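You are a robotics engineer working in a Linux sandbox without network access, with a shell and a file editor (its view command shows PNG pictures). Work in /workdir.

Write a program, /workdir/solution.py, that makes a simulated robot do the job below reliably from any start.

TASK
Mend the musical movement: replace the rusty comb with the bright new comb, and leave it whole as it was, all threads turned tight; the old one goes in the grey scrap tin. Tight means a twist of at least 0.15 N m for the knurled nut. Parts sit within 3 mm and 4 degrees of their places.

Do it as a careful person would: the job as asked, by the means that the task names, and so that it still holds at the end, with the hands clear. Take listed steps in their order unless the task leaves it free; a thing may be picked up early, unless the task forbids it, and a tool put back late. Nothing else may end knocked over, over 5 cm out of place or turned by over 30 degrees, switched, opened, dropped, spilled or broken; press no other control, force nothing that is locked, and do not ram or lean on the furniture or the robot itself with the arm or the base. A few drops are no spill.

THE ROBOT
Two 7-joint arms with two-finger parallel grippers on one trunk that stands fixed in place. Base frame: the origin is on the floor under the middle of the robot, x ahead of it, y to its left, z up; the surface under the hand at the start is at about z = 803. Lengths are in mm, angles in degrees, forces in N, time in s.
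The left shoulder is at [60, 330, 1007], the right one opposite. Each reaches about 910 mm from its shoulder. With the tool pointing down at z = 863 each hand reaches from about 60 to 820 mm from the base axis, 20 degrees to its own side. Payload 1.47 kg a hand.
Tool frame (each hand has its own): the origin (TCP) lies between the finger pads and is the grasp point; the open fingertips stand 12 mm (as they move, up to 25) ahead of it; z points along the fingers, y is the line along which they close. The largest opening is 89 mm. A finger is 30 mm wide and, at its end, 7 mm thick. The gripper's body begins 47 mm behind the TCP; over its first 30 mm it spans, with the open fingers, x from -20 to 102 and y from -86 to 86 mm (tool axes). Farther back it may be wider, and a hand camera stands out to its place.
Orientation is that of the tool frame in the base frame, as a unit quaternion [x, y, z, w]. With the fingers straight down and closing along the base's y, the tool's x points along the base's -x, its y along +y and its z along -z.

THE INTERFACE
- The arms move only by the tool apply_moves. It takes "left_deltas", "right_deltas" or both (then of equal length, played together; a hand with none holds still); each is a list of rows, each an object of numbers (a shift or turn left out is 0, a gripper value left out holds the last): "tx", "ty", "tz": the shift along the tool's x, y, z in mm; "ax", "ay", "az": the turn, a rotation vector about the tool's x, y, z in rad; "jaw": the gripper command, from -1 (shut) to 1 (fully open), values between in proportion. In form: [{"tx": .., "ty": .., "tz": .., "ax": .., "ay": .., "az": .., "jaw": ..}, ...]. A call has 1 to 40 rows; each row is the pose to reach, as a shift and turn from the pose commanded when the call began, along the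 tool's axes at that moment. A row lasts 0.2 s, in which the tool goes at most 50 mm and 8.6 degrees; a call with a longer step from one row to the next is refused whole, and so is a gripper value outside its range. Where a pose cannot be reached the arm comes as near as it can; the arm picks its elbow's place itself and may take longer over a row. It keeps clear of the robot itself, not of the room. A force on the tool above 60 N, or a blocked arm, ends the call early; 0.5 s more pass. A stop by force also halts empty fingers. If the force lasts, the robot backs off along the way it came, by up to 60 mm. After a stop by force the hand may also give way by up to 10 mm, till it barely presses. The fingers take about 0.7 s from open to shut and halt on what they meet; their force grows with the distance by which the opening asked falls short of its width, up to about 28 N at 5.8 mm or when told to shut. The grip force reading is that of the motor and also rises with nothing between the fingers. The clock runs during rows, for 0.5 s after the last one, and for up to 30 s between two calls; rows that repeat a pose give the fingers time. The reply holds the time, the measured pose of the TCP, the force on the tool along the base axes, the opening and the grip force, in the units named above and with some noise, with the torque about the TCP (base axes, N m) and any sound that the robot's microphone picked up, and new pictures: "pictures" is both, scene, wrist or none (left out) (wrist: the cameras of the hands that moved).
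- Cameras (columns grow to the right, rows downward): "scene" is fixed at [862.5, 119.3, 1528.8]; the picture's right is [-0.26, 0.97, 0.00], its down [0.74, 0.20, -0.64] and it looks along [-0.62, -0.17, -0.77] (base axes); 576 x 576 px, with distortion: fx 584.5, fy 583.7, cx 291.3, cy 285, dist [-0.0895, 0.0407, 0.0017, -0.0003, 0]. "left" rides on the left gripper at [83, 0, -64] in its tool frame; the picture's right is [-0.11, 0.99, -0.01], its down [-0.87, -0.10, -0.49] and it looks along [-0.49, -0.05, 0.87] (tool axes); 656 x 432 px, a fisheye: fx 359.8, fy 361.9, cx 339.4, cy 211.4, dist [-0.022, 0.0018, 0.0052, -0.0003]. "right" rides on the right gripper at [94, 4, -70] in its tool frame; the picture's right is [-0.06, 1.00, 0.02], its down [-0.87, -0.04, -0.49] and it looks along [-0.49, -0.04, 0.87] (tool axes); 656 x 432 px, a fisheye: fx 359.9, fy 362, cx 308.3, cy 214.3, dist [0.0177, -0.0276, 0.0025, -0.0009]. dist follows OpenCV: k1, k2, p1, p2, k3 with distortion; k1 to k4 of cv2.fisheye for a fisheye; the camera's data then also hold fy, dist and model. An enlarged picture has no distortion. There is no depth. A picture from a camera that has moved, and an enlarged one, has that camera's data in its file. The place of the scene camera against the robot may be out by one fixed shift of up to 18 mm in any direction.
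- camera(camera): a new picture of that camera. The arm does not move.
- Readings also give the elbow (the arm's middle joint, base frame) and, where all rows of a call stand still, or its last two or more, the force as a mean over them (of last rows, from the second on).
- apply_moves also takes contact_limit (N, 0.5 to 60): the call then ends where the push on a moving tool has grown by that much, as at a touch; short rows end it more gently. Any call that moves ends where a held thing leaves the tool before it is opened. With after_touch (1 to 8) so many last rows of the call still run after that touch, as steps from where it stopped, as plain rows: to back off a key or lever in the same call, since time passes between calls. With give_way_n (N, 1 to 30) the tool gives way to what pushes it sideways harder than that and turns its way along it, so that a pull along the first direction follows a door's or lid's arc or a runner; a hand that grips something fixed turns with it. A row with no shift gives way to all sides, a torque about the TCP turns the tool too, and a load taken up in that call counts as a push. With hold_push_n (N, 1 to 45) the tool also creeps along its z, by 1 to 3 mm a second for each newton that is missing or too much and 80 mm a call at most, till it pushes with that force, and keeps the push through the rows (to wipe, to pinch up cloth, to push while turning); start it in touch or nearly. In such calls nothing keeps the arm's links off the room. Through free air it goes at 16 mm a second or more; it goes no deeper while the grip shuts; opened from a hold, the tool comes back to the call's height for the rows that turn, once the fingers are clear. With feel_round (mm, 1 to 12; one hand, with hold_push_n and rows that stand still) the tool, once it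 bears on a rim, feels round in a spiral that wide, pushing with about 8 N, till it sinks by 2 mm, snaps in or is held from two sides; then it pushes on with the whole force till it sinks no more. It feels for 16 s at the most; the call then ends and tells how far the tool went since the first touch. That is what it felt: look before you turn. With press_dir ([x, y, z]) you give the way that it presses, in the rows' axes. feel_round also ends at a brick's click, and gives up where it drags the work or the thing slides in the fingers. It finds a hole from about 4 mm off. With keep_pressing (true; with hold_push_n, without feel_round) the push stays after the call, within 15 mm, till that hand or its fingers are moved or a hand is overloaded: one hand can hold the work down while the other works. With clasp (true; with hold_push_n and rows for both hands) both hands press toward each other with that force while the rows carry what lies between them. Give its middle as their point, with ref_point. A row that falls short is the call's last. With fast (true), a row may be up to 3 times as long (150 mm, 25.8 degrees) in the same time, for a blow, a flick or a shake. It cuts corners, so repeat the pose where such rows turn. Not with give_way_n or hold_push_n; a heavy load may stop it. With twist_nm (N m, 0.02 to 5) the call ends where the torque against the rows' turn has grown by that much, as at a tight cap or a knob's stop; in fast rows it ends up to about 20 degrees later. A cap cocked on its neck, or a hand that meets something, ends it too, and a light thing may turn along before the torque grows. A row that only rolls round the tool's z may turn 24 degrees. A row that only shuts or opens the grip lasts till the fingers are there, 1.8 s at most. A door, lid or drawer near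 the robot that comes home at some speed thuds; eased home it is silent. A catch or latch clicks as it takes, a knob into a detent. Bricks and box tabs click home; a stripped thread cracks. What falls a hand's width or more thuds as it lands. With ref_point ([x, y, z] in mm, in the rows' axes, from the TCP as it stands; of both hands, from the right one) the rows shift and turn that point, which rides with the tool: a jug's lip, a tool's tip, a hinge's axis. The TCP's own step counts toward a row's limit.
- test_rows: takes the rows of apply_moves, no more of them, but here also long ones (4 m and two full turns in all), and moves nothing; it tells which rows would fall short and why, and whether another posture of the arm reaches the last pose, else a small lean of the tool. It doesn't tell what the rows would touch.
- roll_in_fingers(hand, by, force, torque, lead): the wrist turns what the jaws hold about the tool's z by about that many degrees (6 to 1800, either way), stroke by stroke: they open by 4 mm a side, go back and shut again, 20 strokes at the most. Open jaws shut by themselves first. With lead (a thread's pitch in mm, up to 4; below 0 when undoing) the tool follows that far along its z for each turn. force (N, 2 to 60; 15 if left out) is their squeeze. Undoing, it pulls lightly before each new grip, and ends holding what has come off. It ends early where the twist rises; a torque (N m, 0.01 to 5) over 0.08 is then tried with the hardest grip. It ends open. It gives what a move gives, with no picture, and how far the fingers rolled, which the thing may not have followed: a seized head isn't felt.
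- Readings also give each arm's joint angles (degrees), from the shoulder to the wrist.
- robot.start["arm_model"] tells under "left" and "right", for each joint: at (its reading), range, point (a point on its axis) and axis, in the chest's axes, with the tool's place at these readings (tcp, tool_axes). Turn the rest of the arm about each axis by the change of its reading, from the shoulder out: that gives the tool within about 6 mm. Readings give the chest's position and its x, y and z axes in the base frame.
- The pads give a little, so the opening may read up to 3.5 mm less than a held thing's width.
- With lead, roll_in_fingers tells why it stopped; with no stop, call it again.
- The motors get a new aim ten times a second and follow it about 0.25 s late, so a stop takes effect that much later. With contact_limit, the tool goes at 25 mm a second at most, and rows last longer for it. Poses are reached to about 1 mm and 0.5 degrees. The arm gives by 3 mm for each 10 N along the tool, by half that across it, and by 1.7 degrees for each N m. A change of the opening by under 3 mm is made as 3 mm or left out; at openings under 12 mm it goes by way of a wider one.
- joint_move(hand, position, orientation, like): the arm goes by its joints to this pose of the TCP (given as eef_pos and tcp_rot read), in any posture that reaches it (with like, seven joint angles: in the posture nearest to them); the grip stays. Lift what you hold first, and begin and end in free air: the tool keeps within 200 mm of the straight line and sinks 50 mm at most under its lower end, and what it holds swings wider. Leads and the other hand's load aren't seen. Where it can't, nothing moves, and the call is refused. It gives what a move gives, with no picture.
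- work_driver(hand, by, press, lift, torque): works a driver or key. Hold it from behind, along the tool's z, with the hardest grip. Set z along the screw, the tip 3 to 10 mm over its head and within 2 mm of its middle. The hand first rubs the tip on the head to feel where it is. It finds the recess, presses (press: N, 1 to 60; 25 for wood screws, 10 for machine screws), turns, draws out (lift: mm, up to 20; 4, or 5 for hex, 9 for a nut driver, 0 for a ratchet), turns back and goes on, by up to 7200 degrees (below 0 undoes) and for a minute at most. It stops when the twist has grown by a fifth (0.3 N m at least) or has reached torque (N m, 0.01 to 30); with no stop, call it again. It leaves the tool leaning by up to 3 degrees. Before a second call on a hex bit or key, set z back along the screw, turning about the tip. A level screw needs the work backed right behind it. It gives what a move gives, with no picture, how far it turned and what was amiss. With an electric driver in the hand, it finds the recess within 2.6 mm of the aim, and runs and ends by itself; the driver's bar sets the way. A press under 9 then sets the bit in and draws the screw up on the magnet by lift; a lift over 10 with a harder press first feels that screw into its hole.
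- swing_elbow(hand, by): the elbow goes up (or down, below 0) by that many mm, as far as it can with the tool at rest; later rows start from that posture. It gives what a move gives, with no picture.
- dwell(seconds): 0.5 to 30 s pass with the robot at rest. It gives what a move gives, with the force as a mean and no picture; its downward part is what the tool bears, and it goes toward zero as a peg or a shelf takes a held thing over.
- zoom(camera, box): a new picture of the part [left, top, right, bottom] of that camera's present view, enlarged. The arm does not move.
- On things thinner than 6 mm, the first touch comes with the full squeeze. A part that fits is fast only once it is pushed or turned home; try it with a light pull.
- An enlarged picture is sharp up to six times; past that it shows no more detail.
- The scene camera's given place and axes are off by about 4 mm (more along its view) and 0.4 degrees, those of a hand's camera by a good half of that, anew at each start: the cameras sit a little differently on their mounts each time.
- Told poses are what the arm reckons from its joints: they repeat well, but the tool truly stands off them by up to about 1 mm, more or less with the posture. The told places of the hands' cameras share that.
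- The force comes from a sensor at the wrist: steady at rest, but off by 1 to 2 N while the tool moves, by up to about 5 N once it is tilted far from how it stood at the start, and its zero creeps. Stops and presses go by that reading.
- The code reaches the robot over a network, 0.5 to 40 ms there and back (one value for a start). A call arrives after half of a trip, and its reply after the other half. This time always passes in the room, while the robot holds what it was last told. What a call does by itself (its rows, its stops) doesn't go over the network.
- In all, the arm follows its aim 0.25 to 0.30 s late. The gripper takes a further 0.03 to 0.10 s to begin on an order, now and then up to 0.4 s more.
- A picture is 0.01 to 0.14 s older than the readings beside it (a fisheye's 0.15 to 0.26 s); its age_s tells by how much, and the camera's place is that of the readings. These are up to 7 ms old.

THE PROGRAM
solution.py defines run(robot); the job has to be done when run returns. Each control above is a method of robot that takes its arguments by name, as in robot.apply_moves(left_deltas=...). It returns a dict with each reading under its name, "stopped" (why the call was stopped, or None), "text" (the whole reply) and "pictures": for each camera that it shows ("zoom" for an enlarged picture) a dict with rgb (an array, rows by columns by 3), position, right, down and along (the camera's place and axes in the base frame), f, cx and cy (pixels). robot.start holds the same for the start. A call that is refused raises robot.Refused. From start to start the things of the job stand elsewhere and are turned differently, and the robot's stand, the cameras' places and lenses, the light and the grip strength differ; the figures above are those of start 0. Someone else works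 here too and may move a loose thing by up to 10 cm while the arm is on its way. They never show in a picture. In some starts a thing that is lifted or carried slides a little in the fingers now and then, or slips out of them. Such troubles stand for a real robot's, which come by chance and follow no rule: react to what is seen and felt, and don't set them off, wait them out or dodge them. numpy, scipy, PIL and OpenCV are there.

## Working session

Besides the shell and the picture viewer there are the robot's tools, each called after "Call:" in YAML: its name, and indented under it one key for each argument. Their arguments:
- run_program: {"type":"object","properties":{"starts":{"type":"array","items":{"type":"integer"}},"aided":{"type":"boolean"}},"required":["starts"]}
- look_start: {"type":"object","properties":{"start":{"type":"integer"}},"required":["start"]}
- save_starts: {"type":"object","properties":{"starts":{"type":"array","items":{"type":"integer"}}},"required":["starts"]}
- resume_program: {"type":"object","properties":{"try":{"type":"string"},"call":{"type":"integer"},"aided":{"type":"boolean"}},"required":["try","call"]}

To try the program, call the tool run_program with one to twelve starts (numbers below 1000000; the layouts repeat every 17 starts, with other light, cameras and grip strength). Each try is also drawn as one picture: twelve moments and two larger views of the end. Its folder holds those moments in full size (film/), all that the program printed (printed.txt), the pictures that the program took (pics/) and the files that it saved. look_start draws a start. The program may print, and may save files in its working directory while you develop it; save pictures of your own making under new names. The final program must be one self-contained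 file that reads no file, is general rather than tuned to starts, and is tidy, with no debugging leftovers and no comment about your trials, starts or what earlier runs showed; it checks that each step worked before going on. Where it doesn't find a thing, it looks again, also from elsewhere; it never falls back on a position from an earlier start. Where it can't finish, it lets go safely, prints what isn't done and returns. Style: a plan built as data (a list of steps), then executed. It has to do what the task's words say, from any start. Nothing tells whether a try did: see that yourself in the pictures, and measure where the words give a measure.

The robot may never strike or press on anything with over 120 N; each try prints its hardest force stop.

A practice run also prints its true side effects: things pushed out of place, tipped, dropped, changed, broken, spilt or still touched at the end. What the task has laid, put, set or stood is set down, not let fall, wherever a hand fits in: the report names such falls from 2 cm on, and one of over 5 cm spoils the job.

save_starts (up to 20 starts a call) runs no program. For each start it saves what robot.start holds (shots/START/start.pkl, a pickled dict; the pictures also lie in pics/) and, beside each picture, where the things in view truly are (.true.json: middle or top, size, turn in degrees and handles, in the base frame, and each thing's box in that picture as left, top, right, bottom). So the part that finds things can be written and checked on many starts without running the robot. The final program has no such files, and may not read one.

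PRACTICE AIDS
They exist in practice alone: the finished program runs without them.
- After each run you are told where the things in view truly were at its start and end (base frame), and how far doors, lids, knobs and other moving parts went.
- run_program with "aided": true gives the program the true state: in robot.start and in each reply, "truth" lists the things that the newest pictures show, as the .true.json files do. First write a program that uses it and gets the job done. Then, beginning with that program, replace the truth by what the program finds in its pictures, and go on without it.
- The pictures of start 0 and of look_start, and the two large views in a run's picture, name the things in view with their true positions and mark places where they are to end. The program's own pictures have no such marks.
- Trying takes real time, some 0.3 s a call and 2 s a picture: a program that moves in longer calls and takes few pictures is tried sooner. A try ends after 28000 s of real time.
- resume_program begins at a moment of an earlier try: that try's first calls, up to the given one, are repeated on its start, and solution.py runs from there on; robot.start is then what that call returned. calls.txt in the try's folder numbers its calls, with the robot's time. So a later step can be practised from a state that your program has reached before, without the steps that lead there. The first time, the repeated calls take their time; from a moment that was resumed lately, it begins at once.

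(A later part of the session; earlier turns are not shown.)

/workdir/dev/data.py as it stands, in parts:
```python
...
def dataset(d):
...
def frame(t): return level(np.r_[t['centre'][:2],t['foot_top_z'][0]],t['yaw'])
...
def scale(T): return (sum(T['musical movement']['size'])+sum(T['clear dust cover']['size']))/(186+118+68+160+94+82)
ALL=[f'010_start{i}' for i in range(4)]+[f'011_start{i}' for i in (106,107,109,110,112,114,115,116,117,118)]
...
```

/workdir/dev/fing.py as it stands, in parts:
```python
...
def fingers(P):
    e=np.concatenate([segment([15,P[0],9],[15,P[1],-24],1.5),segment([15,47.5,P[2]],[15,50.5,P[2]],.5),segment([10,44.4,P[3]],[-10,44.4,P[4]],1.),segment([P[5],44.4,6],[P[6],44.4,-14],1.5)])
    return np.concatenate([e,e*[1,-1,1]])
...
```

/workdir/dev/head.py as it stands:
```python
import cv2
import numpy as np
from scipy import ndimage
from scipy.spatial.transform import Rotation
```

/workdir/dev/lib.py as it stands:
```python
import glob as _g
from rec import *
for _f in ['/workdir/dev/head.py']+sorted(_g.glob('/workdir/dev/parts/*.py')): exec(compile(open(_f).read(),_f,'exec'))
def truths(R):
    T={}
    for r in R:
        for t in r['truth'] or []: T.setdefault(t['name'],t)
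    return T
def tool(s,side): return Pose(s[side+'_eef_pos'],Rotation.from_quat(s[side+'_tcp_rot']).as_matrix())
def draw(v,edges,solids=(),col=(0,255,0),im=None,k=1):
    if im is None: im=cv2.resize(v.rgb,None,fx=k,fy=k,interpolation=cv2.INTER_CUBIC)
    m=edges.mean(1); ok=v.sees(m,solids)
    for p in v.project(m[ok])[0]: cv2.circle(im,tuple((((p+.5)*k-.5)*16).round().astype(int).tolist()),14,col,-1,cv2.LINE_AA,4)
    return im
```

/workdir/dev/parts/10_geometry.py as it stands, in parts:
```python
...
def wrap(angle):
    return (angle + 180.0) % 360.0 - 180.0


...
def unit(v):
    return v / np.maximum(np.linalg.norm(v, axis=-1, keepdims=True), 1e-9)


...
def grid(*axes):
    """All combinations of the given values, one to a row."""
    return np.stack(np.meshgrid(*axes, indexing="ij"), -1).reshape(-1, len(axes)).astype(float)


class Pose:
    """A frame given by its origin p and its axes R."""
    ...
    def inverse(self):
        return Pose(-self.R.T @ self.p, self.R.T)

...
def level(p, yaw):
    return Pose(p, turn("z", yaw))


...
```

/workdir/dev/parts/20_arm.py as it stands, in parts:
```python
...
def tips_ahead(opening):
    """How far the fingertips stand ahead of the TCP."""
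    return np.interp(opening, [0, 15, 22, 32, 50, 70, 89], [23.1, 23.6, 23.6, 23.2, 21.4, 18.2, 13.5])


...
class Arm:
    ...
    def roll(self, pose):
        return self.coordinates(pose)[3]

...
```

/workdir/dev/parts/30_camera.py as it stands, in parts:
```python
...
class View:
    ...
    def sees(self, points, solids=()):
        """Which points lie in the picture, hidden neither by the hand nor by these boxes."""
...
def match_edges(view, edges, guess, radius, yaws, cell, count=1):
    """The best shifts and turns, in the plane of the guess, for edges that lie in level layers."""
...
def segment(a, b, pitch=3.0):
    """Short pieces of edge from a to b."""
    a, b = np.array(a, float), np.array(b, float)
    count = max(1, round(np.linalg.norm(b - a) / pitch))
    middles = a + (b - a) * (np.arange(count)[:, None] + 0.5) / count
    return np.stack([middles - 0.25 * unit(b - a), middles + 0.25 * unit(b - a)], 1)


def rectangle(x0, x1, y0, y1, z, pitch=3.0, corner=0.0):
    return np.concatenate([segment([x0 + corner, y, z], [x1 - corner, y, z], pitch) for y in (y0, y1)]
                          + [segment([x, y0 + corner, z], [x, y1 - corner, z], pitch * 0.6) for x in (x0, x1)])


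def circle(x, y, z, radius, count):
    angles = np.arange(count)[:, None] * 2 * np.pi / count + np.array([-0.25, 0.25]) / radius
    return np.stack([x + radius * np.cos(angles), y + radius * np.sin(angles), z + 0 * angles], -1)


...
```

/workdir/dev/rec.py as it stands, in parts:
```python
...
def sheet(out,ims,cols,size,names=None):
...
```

View /workdir/dev/v.png

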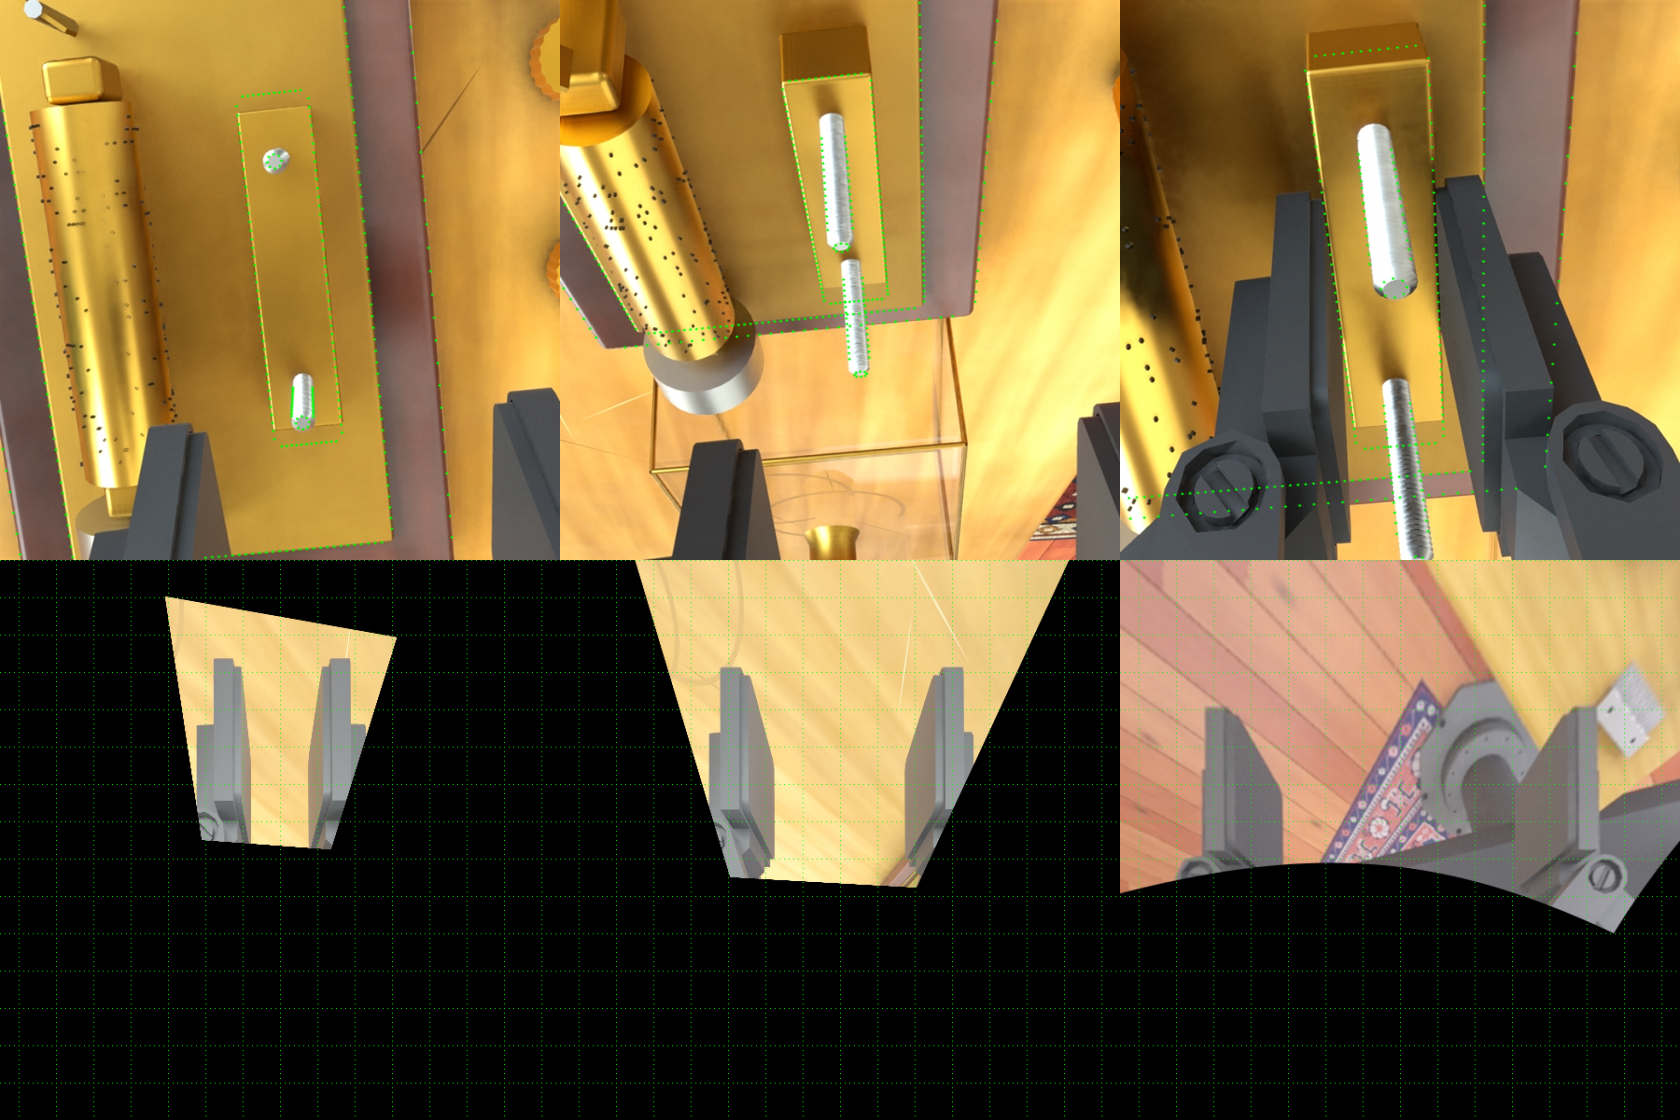

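```bash
cd /workdir/dev && sed -i 's/segment(\[15,P\[0\],9\],\[15,P\[1\],-24\],1.5)/segment([15,P[0],10],[15,P[1],-2],.7)/; s/^P0=.*/P0=np.array([52.2,52.2,11.6,10.65,10.65,-13.45,-13.45])/' fing.py && python3 fing.py | tail -3
cat > parts/40_things.py <<'E'


# ------------------------------------------------------------------- things
# Each shape has its origin in its underside and its length along x. The parts of the
# movement share one scale, which is measured at the start.

STUD_X, STUD_Y, STUD_TOP = 26.65, -23.8, 68.0
COMB_SEAT, COMB_HEIGHT, BAR_HEIGHT, NUT_HEIGHT, COVER_SEAT = 39.0, 11.3, 7.6, 13.3, 21.8
BAR_SEAT, NUT_SEAT = COMB_SEAT + COMB_HEIGHT, COMB_SEAT + COMB_HEIGHT + BAR_HEIGHT
STEEL, BRASS, RUST = (-0.33, 1.0), (-9.0, -0.45), (-2.0, -0.1)     # ranges of log(blue / red)


@dataclass
class Shape:
    edges: np.ndarray       # what it is recognised by
    boxes: list             # the room that it takes
    paint: tuple            # points on it and the hue that they have
    period: float           # it looks the same when turned by this much
    grip: tuple = ()        # height of the fingertips, width between the pads, opening to come with
    clear: bool = False     # whether the first box can be seen through


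def holes(z, radius):
    return np.concatenate([circle(x, 0, z, radius, 14) for x in (-STUD_X, STUD_X)])


def comb_shape(hue):
    teeth = [segment([-39, 30.5, 3.5], [39, 30.5, 3.5])]
    teeth += [segment([x, 16, 3.5], [x, 29, 3.5], 2) for x in (-40.5, 40.5)]
    return Shape(np.concatenate([rectangle(-41.65, 41.65, -10.35, 10.35, COMB_HEIGHT, 3, 1),
                                 holes(COMB_HEIGHT, 3.0), *teeth]),
                 [box(-41.7, 41.7, -10.4, 10.4, 0, COMB_HEIGHT), box(-40.5, 40.5, 10, 30.5, 0, 3.5)],
                 (grid([-38, -18, -6, 6, 18, 38], [-4, 4], [COMB_HEIGHT]), hue), 360, (4.8, 20.7, 32))


NUT = Shape(np.concatenate([circle(0, 0, NUT_HEIGHT, 11.2, 36), circle(0, 0, NUT_HEIGHT, 2.63, 18)]),
            [box(-10, 10, -10, 10, 0, NUT_HEIGHT)], (grid([-5, 5], [-5, 5], [NUT_HEIGHT]), BRASS), 0, (3.0, 22.5, 34))
BAR = Shape(np.concatenate([rectangle(-37.9, 37.9, -7.6, 7.6, BAR_HEIGHT, 3, 1), holes(BAR_HEIGHT, 3.0)]),
            [box(-38, 38, -7.6, 7.6, 0, BAR_HEIGHT)],
            (grid([-12, 0, 12], [-3, 3], [BAR_HEIGHT]), BRASS), 180, (1.5, 15.2, 27))
COVER = Shape(np.concatenate([rectangle(-79.5 - w, 79.5 + w, -46.5 - w, 46.5 + w, z, 10, 4)
                              for w in (-0.7, 0.7) for z in (1.7, 60.0)] + [circle(0, 0, 75.0, 9.9, 24)]),
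              [box(-80, 80, -47, 47, 0, 61), box(-9, 9, -9, 9, 61, 76)],
              (grid([-4, 4], [-4, 4], [76]), BRASS), 180, (64.0, 18.6, 38), clear=True)
MOVEMENT = Shape(np.concatenate([rectangle(-75.8, 75.8, -42.6, 42.6, 25.3, 4, 2),
                                 rectangle(-92.9, 92.9, -58.7, 58.7, 20.0, 8, 5)]),
                 [box(-93, 93, -59, 59, 0, 20), box(-76, 76, -43, 43, 20, 25.3), box(-38, 38, -32, -16, 25, COMB_SEAT),
                  box(-52, 52, 6, 29, 25, 54), box(-70, -52, 3, 32, 25, 57), box(60, 70, 16, 30, 25, 55),
                  *(box(x - 2, x + 2, STUD_Y - 2, STUD_Y + 2, COMB_SEAT, STUD_TOP) for x in (-STUD_X, STUD_X))],
                 (grid([-66, 66], [-34, -20, -6], [25.3]), BRASS), 360)
TIN = Shape(rectangle(-66.5, 66.5, -48.3, 48.3, 20, 4, 8), [box(-68, 68, -50, 50, 0, 21)],
            (grid([-52, 0, 52], [-36, 36], [12]), STEEL), 180)
FINGER_EDGES = np.concatenate([edge * [1, side, 1] for side in (-1, 1) for edge in (
    segment([14.6, 52.0, 9.6], [14.6, 52.0, -2.4], 0.7), segment([14.6, 47.5, 11.2], [14.6, 50.5, 11.2], 0.5),
    segment([9.6, 44.4, 10.25], [-10.4, 44.4, 10.25], 1), segment([-13.85, 44.4, 5.6], [-13.85, 44.4, -14.4], 1.5))])


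def hand_boxes(opening):
    """The room that fingers, camera and wrist take, in the tool frame."""
    pad, tip = opening / 2, tips_ahead(opening)
    return [box(-x, x, side * (pad + inner), side * (pad + outer), back, tip - front) for side in (-1, 1)
            for x, inner, outer, back, front in ((15, 0, 8, tip - 38, 0), (10, 0, 15, tip - 45, 15),
                                                 (16, -3, 26, -60, 36), (18, -8, 42, -77, 52))
            ] + [box(-22, 24, -60, 60, -80, -44), box(-62, 45, -64, 64, -250, -77), box(58, 118, -32, 32, -130, -44)]


class Thing:
    """A thing on the table, on its seat in the movement or in a hand."""

    def __init__(self, name, shape, seat=None):
        self.name, self.shape, self.seat_point = name, shape, seat
        self.scale, self.carrier, self.local = 1.0, None, None

    @property
    def pose(self):
        return self.carrier.pose @ self.local if self.carrier else self.local

    @property
    def seat(self):
        return Pose(np.multiply(self.seat_point, self.scale))

    @property
    def edges(self):
        return self.shape.edges * self.scale

    def rest_at(self, pose, carrier=None):
        self.carrier, self.local = carrier, carrier.pose.inverse() @ pose if carrier else pose

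    def solids(self, pose=None, opaque=False):
        return [(pose or self.pose, b * self.scale) for b in self.shape.boxes[int(opaque and self.shape.clear):]]

    def corners(self, pose=None):
        return np.concatenate([frame(grid(*b.T)) for frame, b in self.solids(pose)])

    def hue(self, view, pose):
        points = pose(self.shape.paint[0] * self.scale)
        colours = view.colours(points[None])[0][view.sees(points)] + 0.02
        return np.median(np.log(colours[:, 2] / colours[:, 0])) if len(colours) else np.nan

    def has_its_hue(self, view, pose):
        low, high = self.shape.paint[1]
        return low < self.hue(view, pose) < high
E
sed -i '1i from dataclasses import dataclass\n' head.py
cat > /tmp/a.py <<'E'
import sys,time; sys.path.insert(0,'/workdir/dev')
from data import *
mv=Thing('m',MOVEMENT); parts=[(COVER,[0,0,COVER_SEAT]),(NUT,[STUD_X,STUD_Y,NUT_SEAT]),(NUT,[-STUD_X,STUD_Y,NUT_SEAT])]
E=np.concatenate([MOVEMENT.edges]+[s.edges+p for s,p in parts])
for d in ALL[4:]:
    T,V,D=dataset(d); out=d[-3:]+f" z{T['musical movement']['foot_top_z'][0]:.0f}"; t0=time.time()
    for name,th,e,cell,step in (('musical movement',mv,E[::2],2.5,4),('grey scrap tin',Thing('t',TIN),TIN.edges[::2],3,5),('bright new comb',Thing('c',comb_shape(STEEL)),comb_shape(STEEL).edges[::2],1.6,5)):
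        f=frame(T[name]); c=f([0,-10,0]) if 'comb' in name else f.p; good=[];bad=[]
        for v in V['survey']:
            for sc,p in match_edges(v,e,level(np.r_[v.pose.p[:2],803],0),220,np.arange(0,th.shape.period,step),cell,4):
                ok=np.linalg.norm((p.p-c)[:2])<12 and abs(wrap((p.yaw-f.yaw)*360/th.shape.period))<12
                if ok: good.append((round(float(sc),2),round(float(th.hue(v,p)),2)))
                elif th.has_its_hue(v,p): bad.append((round(float(sc),2),round(np.linalg.norm((p.p-c)[:2]))))
        out+=f' | {sorted(good)[-2:]} bad {sorted(bad)[-1:]}'
    print(out,round(time.time()-t0))
E
python3 /tmp/a.py
```

```text
mean [-0.01  0.28  0.02] std [1.74 1.44 2.73] q [0.49 0.87 0.92 0.95]
[ 52.67  52.68  11.61  10.77  10.69 -13.57 -13.64] 0.7842448259535867
[4.31565397 3.20791322 6.51155292]
106 z795 | [(0.46, -0.89), (0.48, -0.93)] bad [(0.37, 20)] | [(0.61, 0.35), (0.78, 0.32)] bad [(0.66, 16)] | [(0.67, 0.1), (0.68, 0.09)] bad [(0.5, 22)] 14
107 z806 | [(0.41, -1.03), (0.47, -1.14)] bad [(0.35, 16)] | [(0.85, 0.4), (0.86, 0.39)] bad [(0.49, 24)] | [(0.63, -0.1), (0.63, -0.01)] bad [(0.51, 218)] 13
109 z801 | [(0.38, -1.34), (0.51, -0.89)] bad [(0.39, 15)] | [(0.87, 0.32), (0.89, 0.29)] bad [(0.71, 19)] | [(0.64, 0.17), (0.66, 0.03)] bad [(0.52, 19)] 13
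110 z807 | [(0.39, -1.03), (0.55, -0.96)] bad [(0.4, 17)] | [(0.83, 0.29), (0.85, 0.25)] bad [(0.63, 16)] | [(0.61, 0.0), (0.62, 0.06)] bad [(0.48, 22)] 13
112 z800 | [(0.48, -1.12), (0.53, -0.97)] bad [(0.35, 16)] | [(0.8, 0.14), (0.86, 0.12)] bad [(0.63, 385)] | [(0.65, -0.12), (0.65, -0.04)] bad [(0.51, 21)] 13
114 z791 | [(0.5, -0.93), (0.5, -0.86)] bad [(0.37, 24)] | [(0.82, 0.22), (0.82, 0.23)] bad [(0.71, 12)] | [(0.64, -0.02), (0.65, 0.09)] bad [(0.45, 20)] 13
115 z801 | [(0.33, -0.98), (0.48, -1.02)] bad [(0.36, 14)] | [(0.78, 0.29), (0.84, 0.28)] bad [(0.6, 22)] | [(0.64, -0.01), (0.66, 0.06)] bad [(0.58, 21)] 13
116 z797 | [(0.39, -1.05), (0.42, -0.72)] bad [(0.31, 15)] | [(0.85, 0.31), (0.85, 0.33)] bad [(0.63, 346)] | [(0.68, 0.08), (0.7, 0.07)] bad [(0.52, 144)] 13
117 z804 | [(0.37, -0.86), (0.44, -0.84)] bad [(0.32, 16)] | [(0.76, 0.24), (0.83, 0.23)] bad [(0.51, 294)] | [(0.7, 0.02), (0.73, 0.08)] bad [(0.51, 110)] 13
118 z809 | [(0.41, -0.92), (0.43, -1.06)] bad [(0.33, 18)] | [(0.85, 0.28), (0.87, 0.38)] bad [(0.57, 24)] | [(0.64, 0.06), (0.69, 0.1)] bad [(0.53, 21)] 15
```

```bash
cd /workdir/dev && sed -i 's/\[14.6, 52.0, 9.6\], \[14.6, 52.0, -2.4\]/[14.6, 52.6, 9.6], [14.6, 52.6, -2.4]/; s/-13.85/-14.0/g; s/10\.25/10.3/g' parts/40_things.py && sed -i 's/^PF=.*/PF=np.array([52.6,52.6,11.6,10.7,10.7,-13.6,-13.6])/' data.py
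cat > /tmp/a.py <<'E'
import sys,time,warnings; sys.path.insert(0,'/workdir/dev'); warnings.simplefilter('ignore')
from data import *
ims=[]
for d in ('011_start115','011_start112','011_start107','011_start116'):
    T,V,D=dataset(d); z0=T['musical movement']['foot_top_z'][0]
    X=grid(np.arange(150,1050,3.),np.arange(-600,600,3.),[z0]).reshape(300,400,3)
    q=np.abs(frame(T['musical movement']).inverse()(X)[...,:2])-[96,61]; ring=(q.max(-1)>20)&(q.max(-1)<50)
    L=[];G=[]
    for v in V['survey']:
        l=np.log(v.colours(X,1)+.1); seen=ndimage.binary_erosion(v.sees(X),iterations=3)
        if (seen&ring).sum()<200: continue
        l-=np.median(l[seen&ring],0); g=np.stack([cv2.Sobel(l,-1,0,1),cv2.Sobel(l,-1,1,0)],-1)/8
        l[~seen]=np.nan; g[~seen]=np.nan; L.append(l); G.append(g)
    L=np.array(L);G=np.array(G)
    chroma=np.linalg.norm(L-L.mean(-1,keepdims=True),axis=-1)
    ims+=[np.nan_to_num(128+100*np.nanmedian(L,0)).clip(0,255),np.nan_to_num(np.nanmedian(chroma,0)*600).clip(0,255),np.nan_to_num(np.nanmedian(np.sqrt((G**2).sum((-1,-2))),0)*1200).clip(0,255),np.nan_to_num(np.nanpercentile(np.sqrt((G**2).sum((-1,-2))),80,0)*1200).clip(0,255)]
sheet('/workdir/dev/v.png',ims,4,400)
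E
python3 /tmp/a.py
```

```text
(no output)
```

View /workdir/dev/v.png

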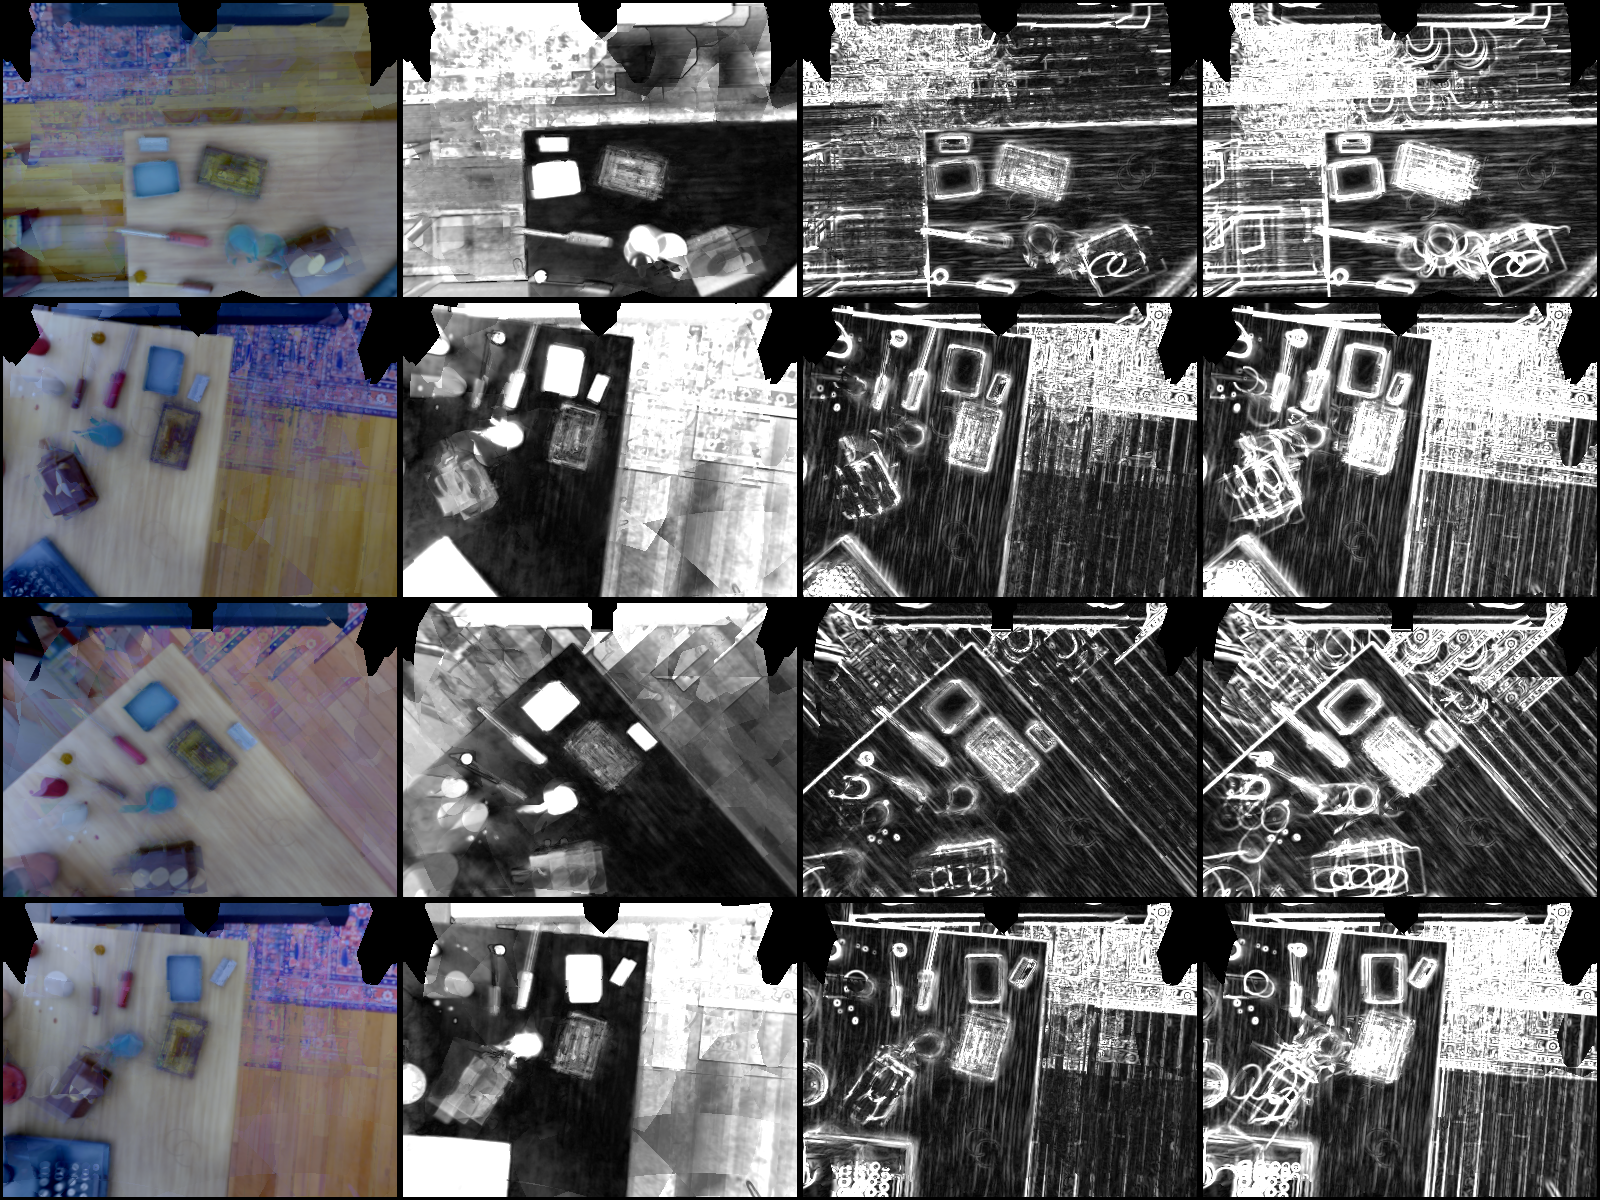

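```bash
cd /workdir/dev && cat > parts/50_table.py <<'E'


# -------------------------------------------------------------------- table

def disc(radius):
    return np.hypot(*np.ogrid[-radius:radius + 1, -radius:radius + 1]) <= radius + 0.3


def middle_value(layers):
    """The median over layers that have gaps; infinite where fewer than two tell."""
    count = np.isfinite(layers).sum(0)
    middle = np.take_along_axis(np.sort(layers, 0), count[None] // 2, 0)[0]
    return np.where(count >= 2, middle, np.inf)


def outside(points, frame, limits):
    """How far points lie outside a level box, as seen from above."""
    local = frame.inverse()(points)[..., :2]
    return np.linalg.norm(local - np.clip(local, limits[0, :2], limits[1, :2]), axis=-1)


class Table:
    """A map of the table top: where it is bare, and how tall the strange things on it may be."""

    CELL, CORNER, CELLS = 3.0, np.array([120.0, -720.0]), (330, 480)
    LEVELS = (0, 22, 44, 64, 96, 128)

    def __init__(self, views, z, things):
        self.z = z
        axes = [self.CORNER[k] + self.CELL * np.arange(self.CELLS[k]) for k in (0, 1)]
        self.points = grid(*axes, [z]).reshape(*self.CELLS, 3)
        gap = np.min([outside(self.points, *solid) for thing in things for solid in thing.solids()[:2]], 0)
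        border = (gap > 12) & (gap < 36)
        readings = [reading for reading in (self.strangeness(view, border) for view in views) if reading]
        bare = ndimage.binary_opening((middle_value([r[1] for r in readings]) < 1) | (gap < 10), disc(3))
        labels = ndimage.label(bare)[0]
        self.bare = np.isin(labels, labels[gap == 0]) & bare
        top = cv2.convexHull(np.argwhere(self.bare)[:, ::-1].astype(np.int32))
        top = cv2.fillConvexPoly(np.zeros(self.CELLS, np.uint8), top, 1) > 0
        self.inland = ndimage.distance_transform_edt(top) * self.CELL
        strange = ~self.bare & (self.inland > 15)
        near = ndimage.distance_transform_edt(~strange) * self.CELL < 40
        self.heights = np.where(strange, float(self.LEVELS[1]), 0.0)
        for low, high in zip(self.LEVELS[1:], self.LEVELS[2:]):
            filled = near.copy()
            for eye, strangeness in readings:
                beyond = eye + (self.points - eye) * (eye[2] - z) / (eye[2] - z - low)
                filled &= ~self.at(ndimage.binary_opening(self.bare & (strangeness < 1) & (gap > 0), disc(1)), beyond)
            self.heights[ndimage.binary_opening(filled, disc(1))] = high

    def strangeness(self, view, border):
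        """How unlike the bare top each cell looks in one view; 1 is the limit."""
        seen = ndimage.binary_erosion(view.sees(self.points), iterations=3)
        if (seen & border).sum() < 300:
            return None
        colours = np.log(view.colours(self.points, 1.0) + 0.1)
        colours -= np.median(colours[seen & border], 0)
        light = colours.mean(-1)
        hue = np.linalg.norm(colours - light[..., None], axis=-1)
        slope = np.linalg.norm(np.dstack([cv2.Sobel(colours, -1, *order) / 8 for order in ((0, 1), (1, 0))]), axis=-1)
        return view.pose.p, np.where(seen, np.max([hue / 0.17, abs(light - 0.1) / 0.6, slope / 0.085], 0), np.nan)

    def at(self, layer, points):
        cells = np.clip(np.round((points[..., :2] - self.CORNER) / self.CELL), 0, np.subtract(self.CELLS, 1)).astype(int)
        return layer[cells[..., 0], cells[..., 1]]
E
cat > /tmp/a.py <<'E'
import sys,time,warnings; sys.path.insert(0,'/workdir/dev')
from data import *
ims=[]
for d in ALL[2:]:
    T,V,D=dataset(d); z0=T['musical movement']['foot_top_z'][0]; th=[]
    for n,s,o in (('musical movement',MOVEMENT,0),('grey scrap tin',TIN,0),('bright new comb',comb_shape(STEEL),-10)):
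        t=Thing(n,s); t.rest_at(frame(T[n])@Pose([0,o,0])); t.scale=scale(T) if s is not TIN else 1; th.append(t)
    t0=time.time(); tb=Table(V['survey'],z0,th)
    st=[np.where(v.sees(tb.points)[...,None],v.colours(tb.points),np.nan) for v in V['survey']]
    im=np.nan_to_num(middle_value(st)*90,posinf=0).clip(0,255)
    im[tb.bare]=im[tb.bare]*.6+[0,70,0]; h=tb.heights
    for lv,c in ((44,(0,0,130)),(64,(0,130,130)),(96,(130,130,0)),(128,(140,0,0))): im[h==lv]=im[h==lv]*.45+c
    ims.append(im[:,40:-40])
print(time.time()-t0)
sheet('/workdir/dev/v.png',ims,4,400,[a[-3:] for a in ALL[2:]])
E
python3 /tmp/a.py
```

```text
4.728575706481934
```

View /workdir/dev/v.png

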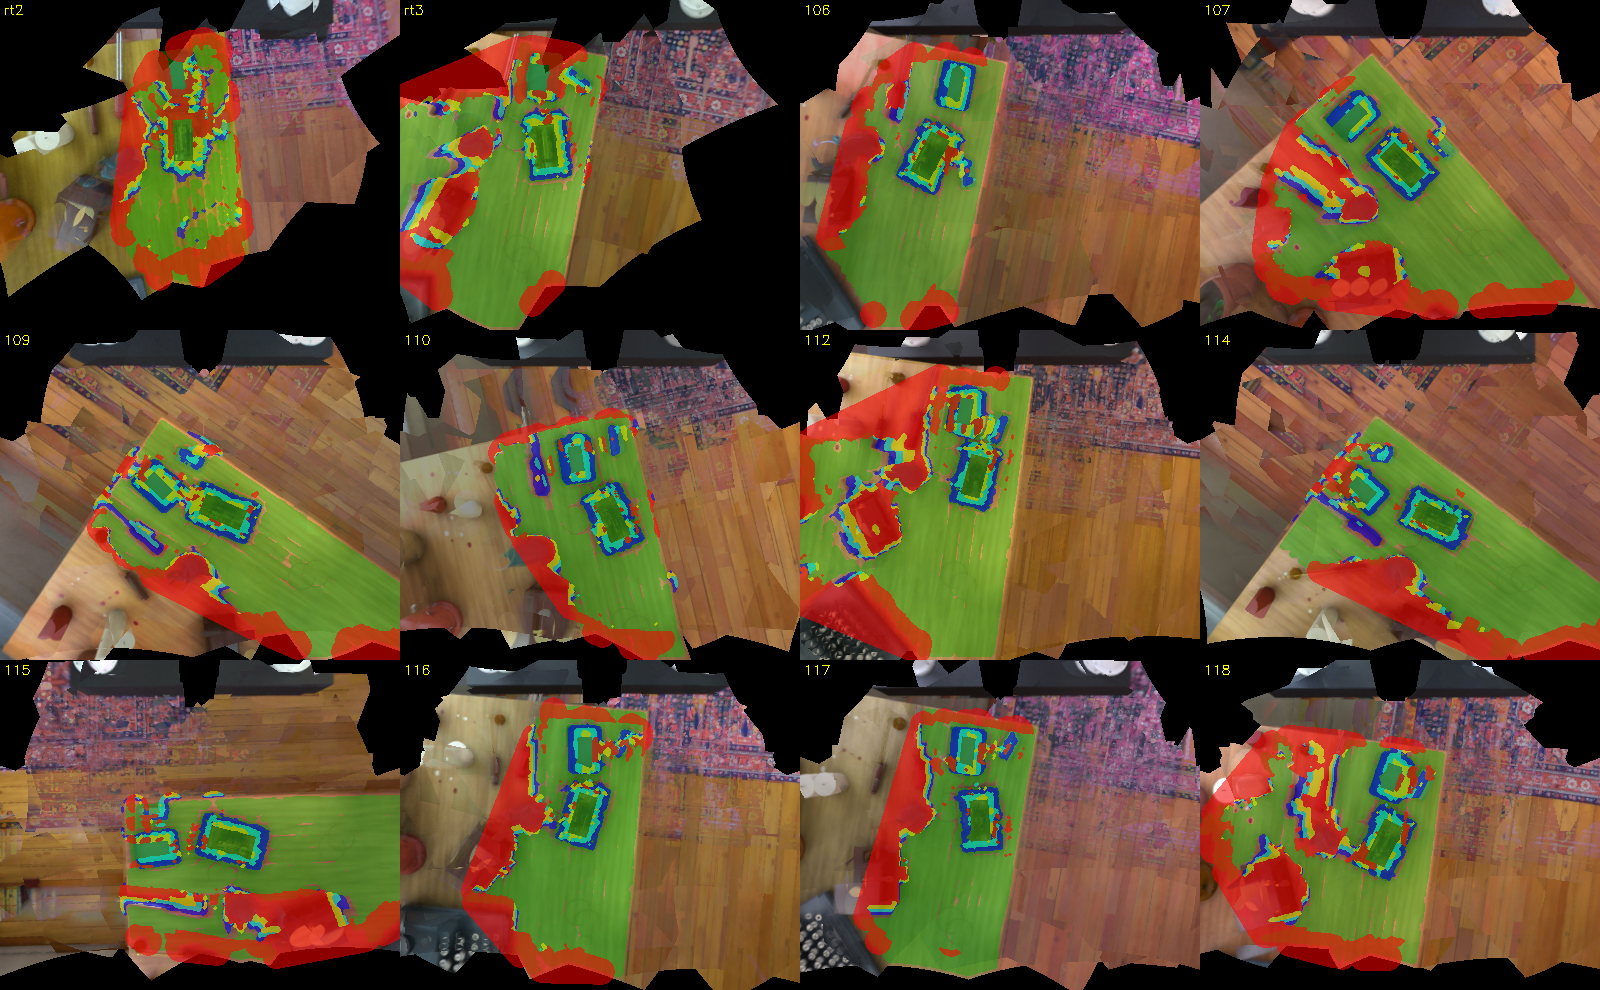

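```bash
cd /workdir/dev && python3 - <<'E'
s=open('parts/50_table.py').read()
a=s.index('class Table:')
s=s[:a]+'''class Table:
    """A map of the table top: where it is bare, and how tall the strange things on it may be."""

    CELL, CORNER, CELLS = 3.0, np.array([120.0, -720.0]), (330, 480)
    SLIM, BULKY = 40.0, 128.0

    def __init__(self, views, z, things):
        self.z = z
        axes = [self.CORNER[k] + self.CELL * np.arange(self.CELLS[k]) for k in (0, 1)]
        self.points = grid(*axes, [z]).reshape(*self.CELLS, 3)
        gap = np.min([outside(self.points, *solid) for thing in things for solid in thing.solids()[:2]], 0)
        strangeness = middle_value([self.strangeness(view, (gap > 15) & (gap < 40)) for view in views])
        plain = ndimage.binary_opening(strangeness < 1, disc(2))
        labels = ndimage.label(plain)[0]
        sizes = np.bincount(labels.ravel())
        joined = plain & np.isin(labels, labels[gap < 22]) & (sizes[labels] > 150)
        self.inland = self.distance_from_rim(joined | (gap == 0))
        self.bare = ndimage.binary_closing(joined | (gap < 20), disc(1)) & (self.inland > 0)
        strange = ~(self.bare | plain) & np.isfinite(strangeness) & (self.inland > 9)
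        bulky = ndimage.distance_transform_edt(strange) * self.CELL > 25
        self.heights = np.maximum(self.SLIM * strange, self.BULKY * ndimage.binary_dilation(bulky, disc(7), 2))

    def strangeness(self, view, border):
        """How unlike the bare top each cell looks in one view; 1 is the limit."""
        seen = ndimage.binary_erosion(view.sees(self.points[::3, ::3])).repeat(3, 0).repeat(3, 1)
        if (seen & border).sum() < 300:
            return np.full(self.CELLS, np.nan)
        colours = np.log(view.colours(self.points, 1.0) + 0.1)
        colours -= np.median(colours[seen & border], 0)
        light = colours.mean(-1)
        hue = np.linalg.norm(colours - light[..., None], axis=-1)
        slope = np.linalg.norm(np.dstack([cv2.Sobel(colours, -1, *order) / 8 for order in ((0, 1), (1, 0))]), axis=-1)
        return np.where(seen, np.max([hue / 0.17, abs(light - 0.1) / 0.6, slope / 0.085], 0), np.nan)

    def distance_from_rim(self, top):
        """The table ends where its known top has a long straight border."""
        hull = cv2.approxPolyDP(cv2.convexHull(self.points[top][:, :2].astype(np.float32)), 8, True)[:, 0]
        beside, middle = ndimage.binary_dilation(top, disc(4)), self.points[top].mean(0)[:2]
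        inland = np.full(self.CELLS, 1000.0)
        for a, b in zip(hull, np.roll(hull, 1, 0)):
            if np.linalg.norm(b - a) > 100 and self.at(beside, np.linspace(a, b, 40)).mean() > 0.55:
                normal = unit(b - a)[::-1] * [1, -1]
                inland = np.minimum(inland, (self.points[..., :2] - a) @ normal * np.sign((middle - a) @ normal))
        return inland

    def at(self, layer, points):
        cells = np.clip(np.round((points[..., :2] - self.CORNER) / self.CELL), 0, np.subtract(self.CELLS, 1)).astype(int)
        return layer[cells[..., 0], cells[..., 1]]
'''
open('parts/50_table.py','w').write(s)
E
sed -i 's/for lv,c in .*: im/im[tb.inland<0]*=.4\n    for lv,c in ((40,(0,0,130)),(128,(140,0,0))): im/' /tmp/a.py; python3 /tmp/a.py
```

```text
2.8335065841674805
```

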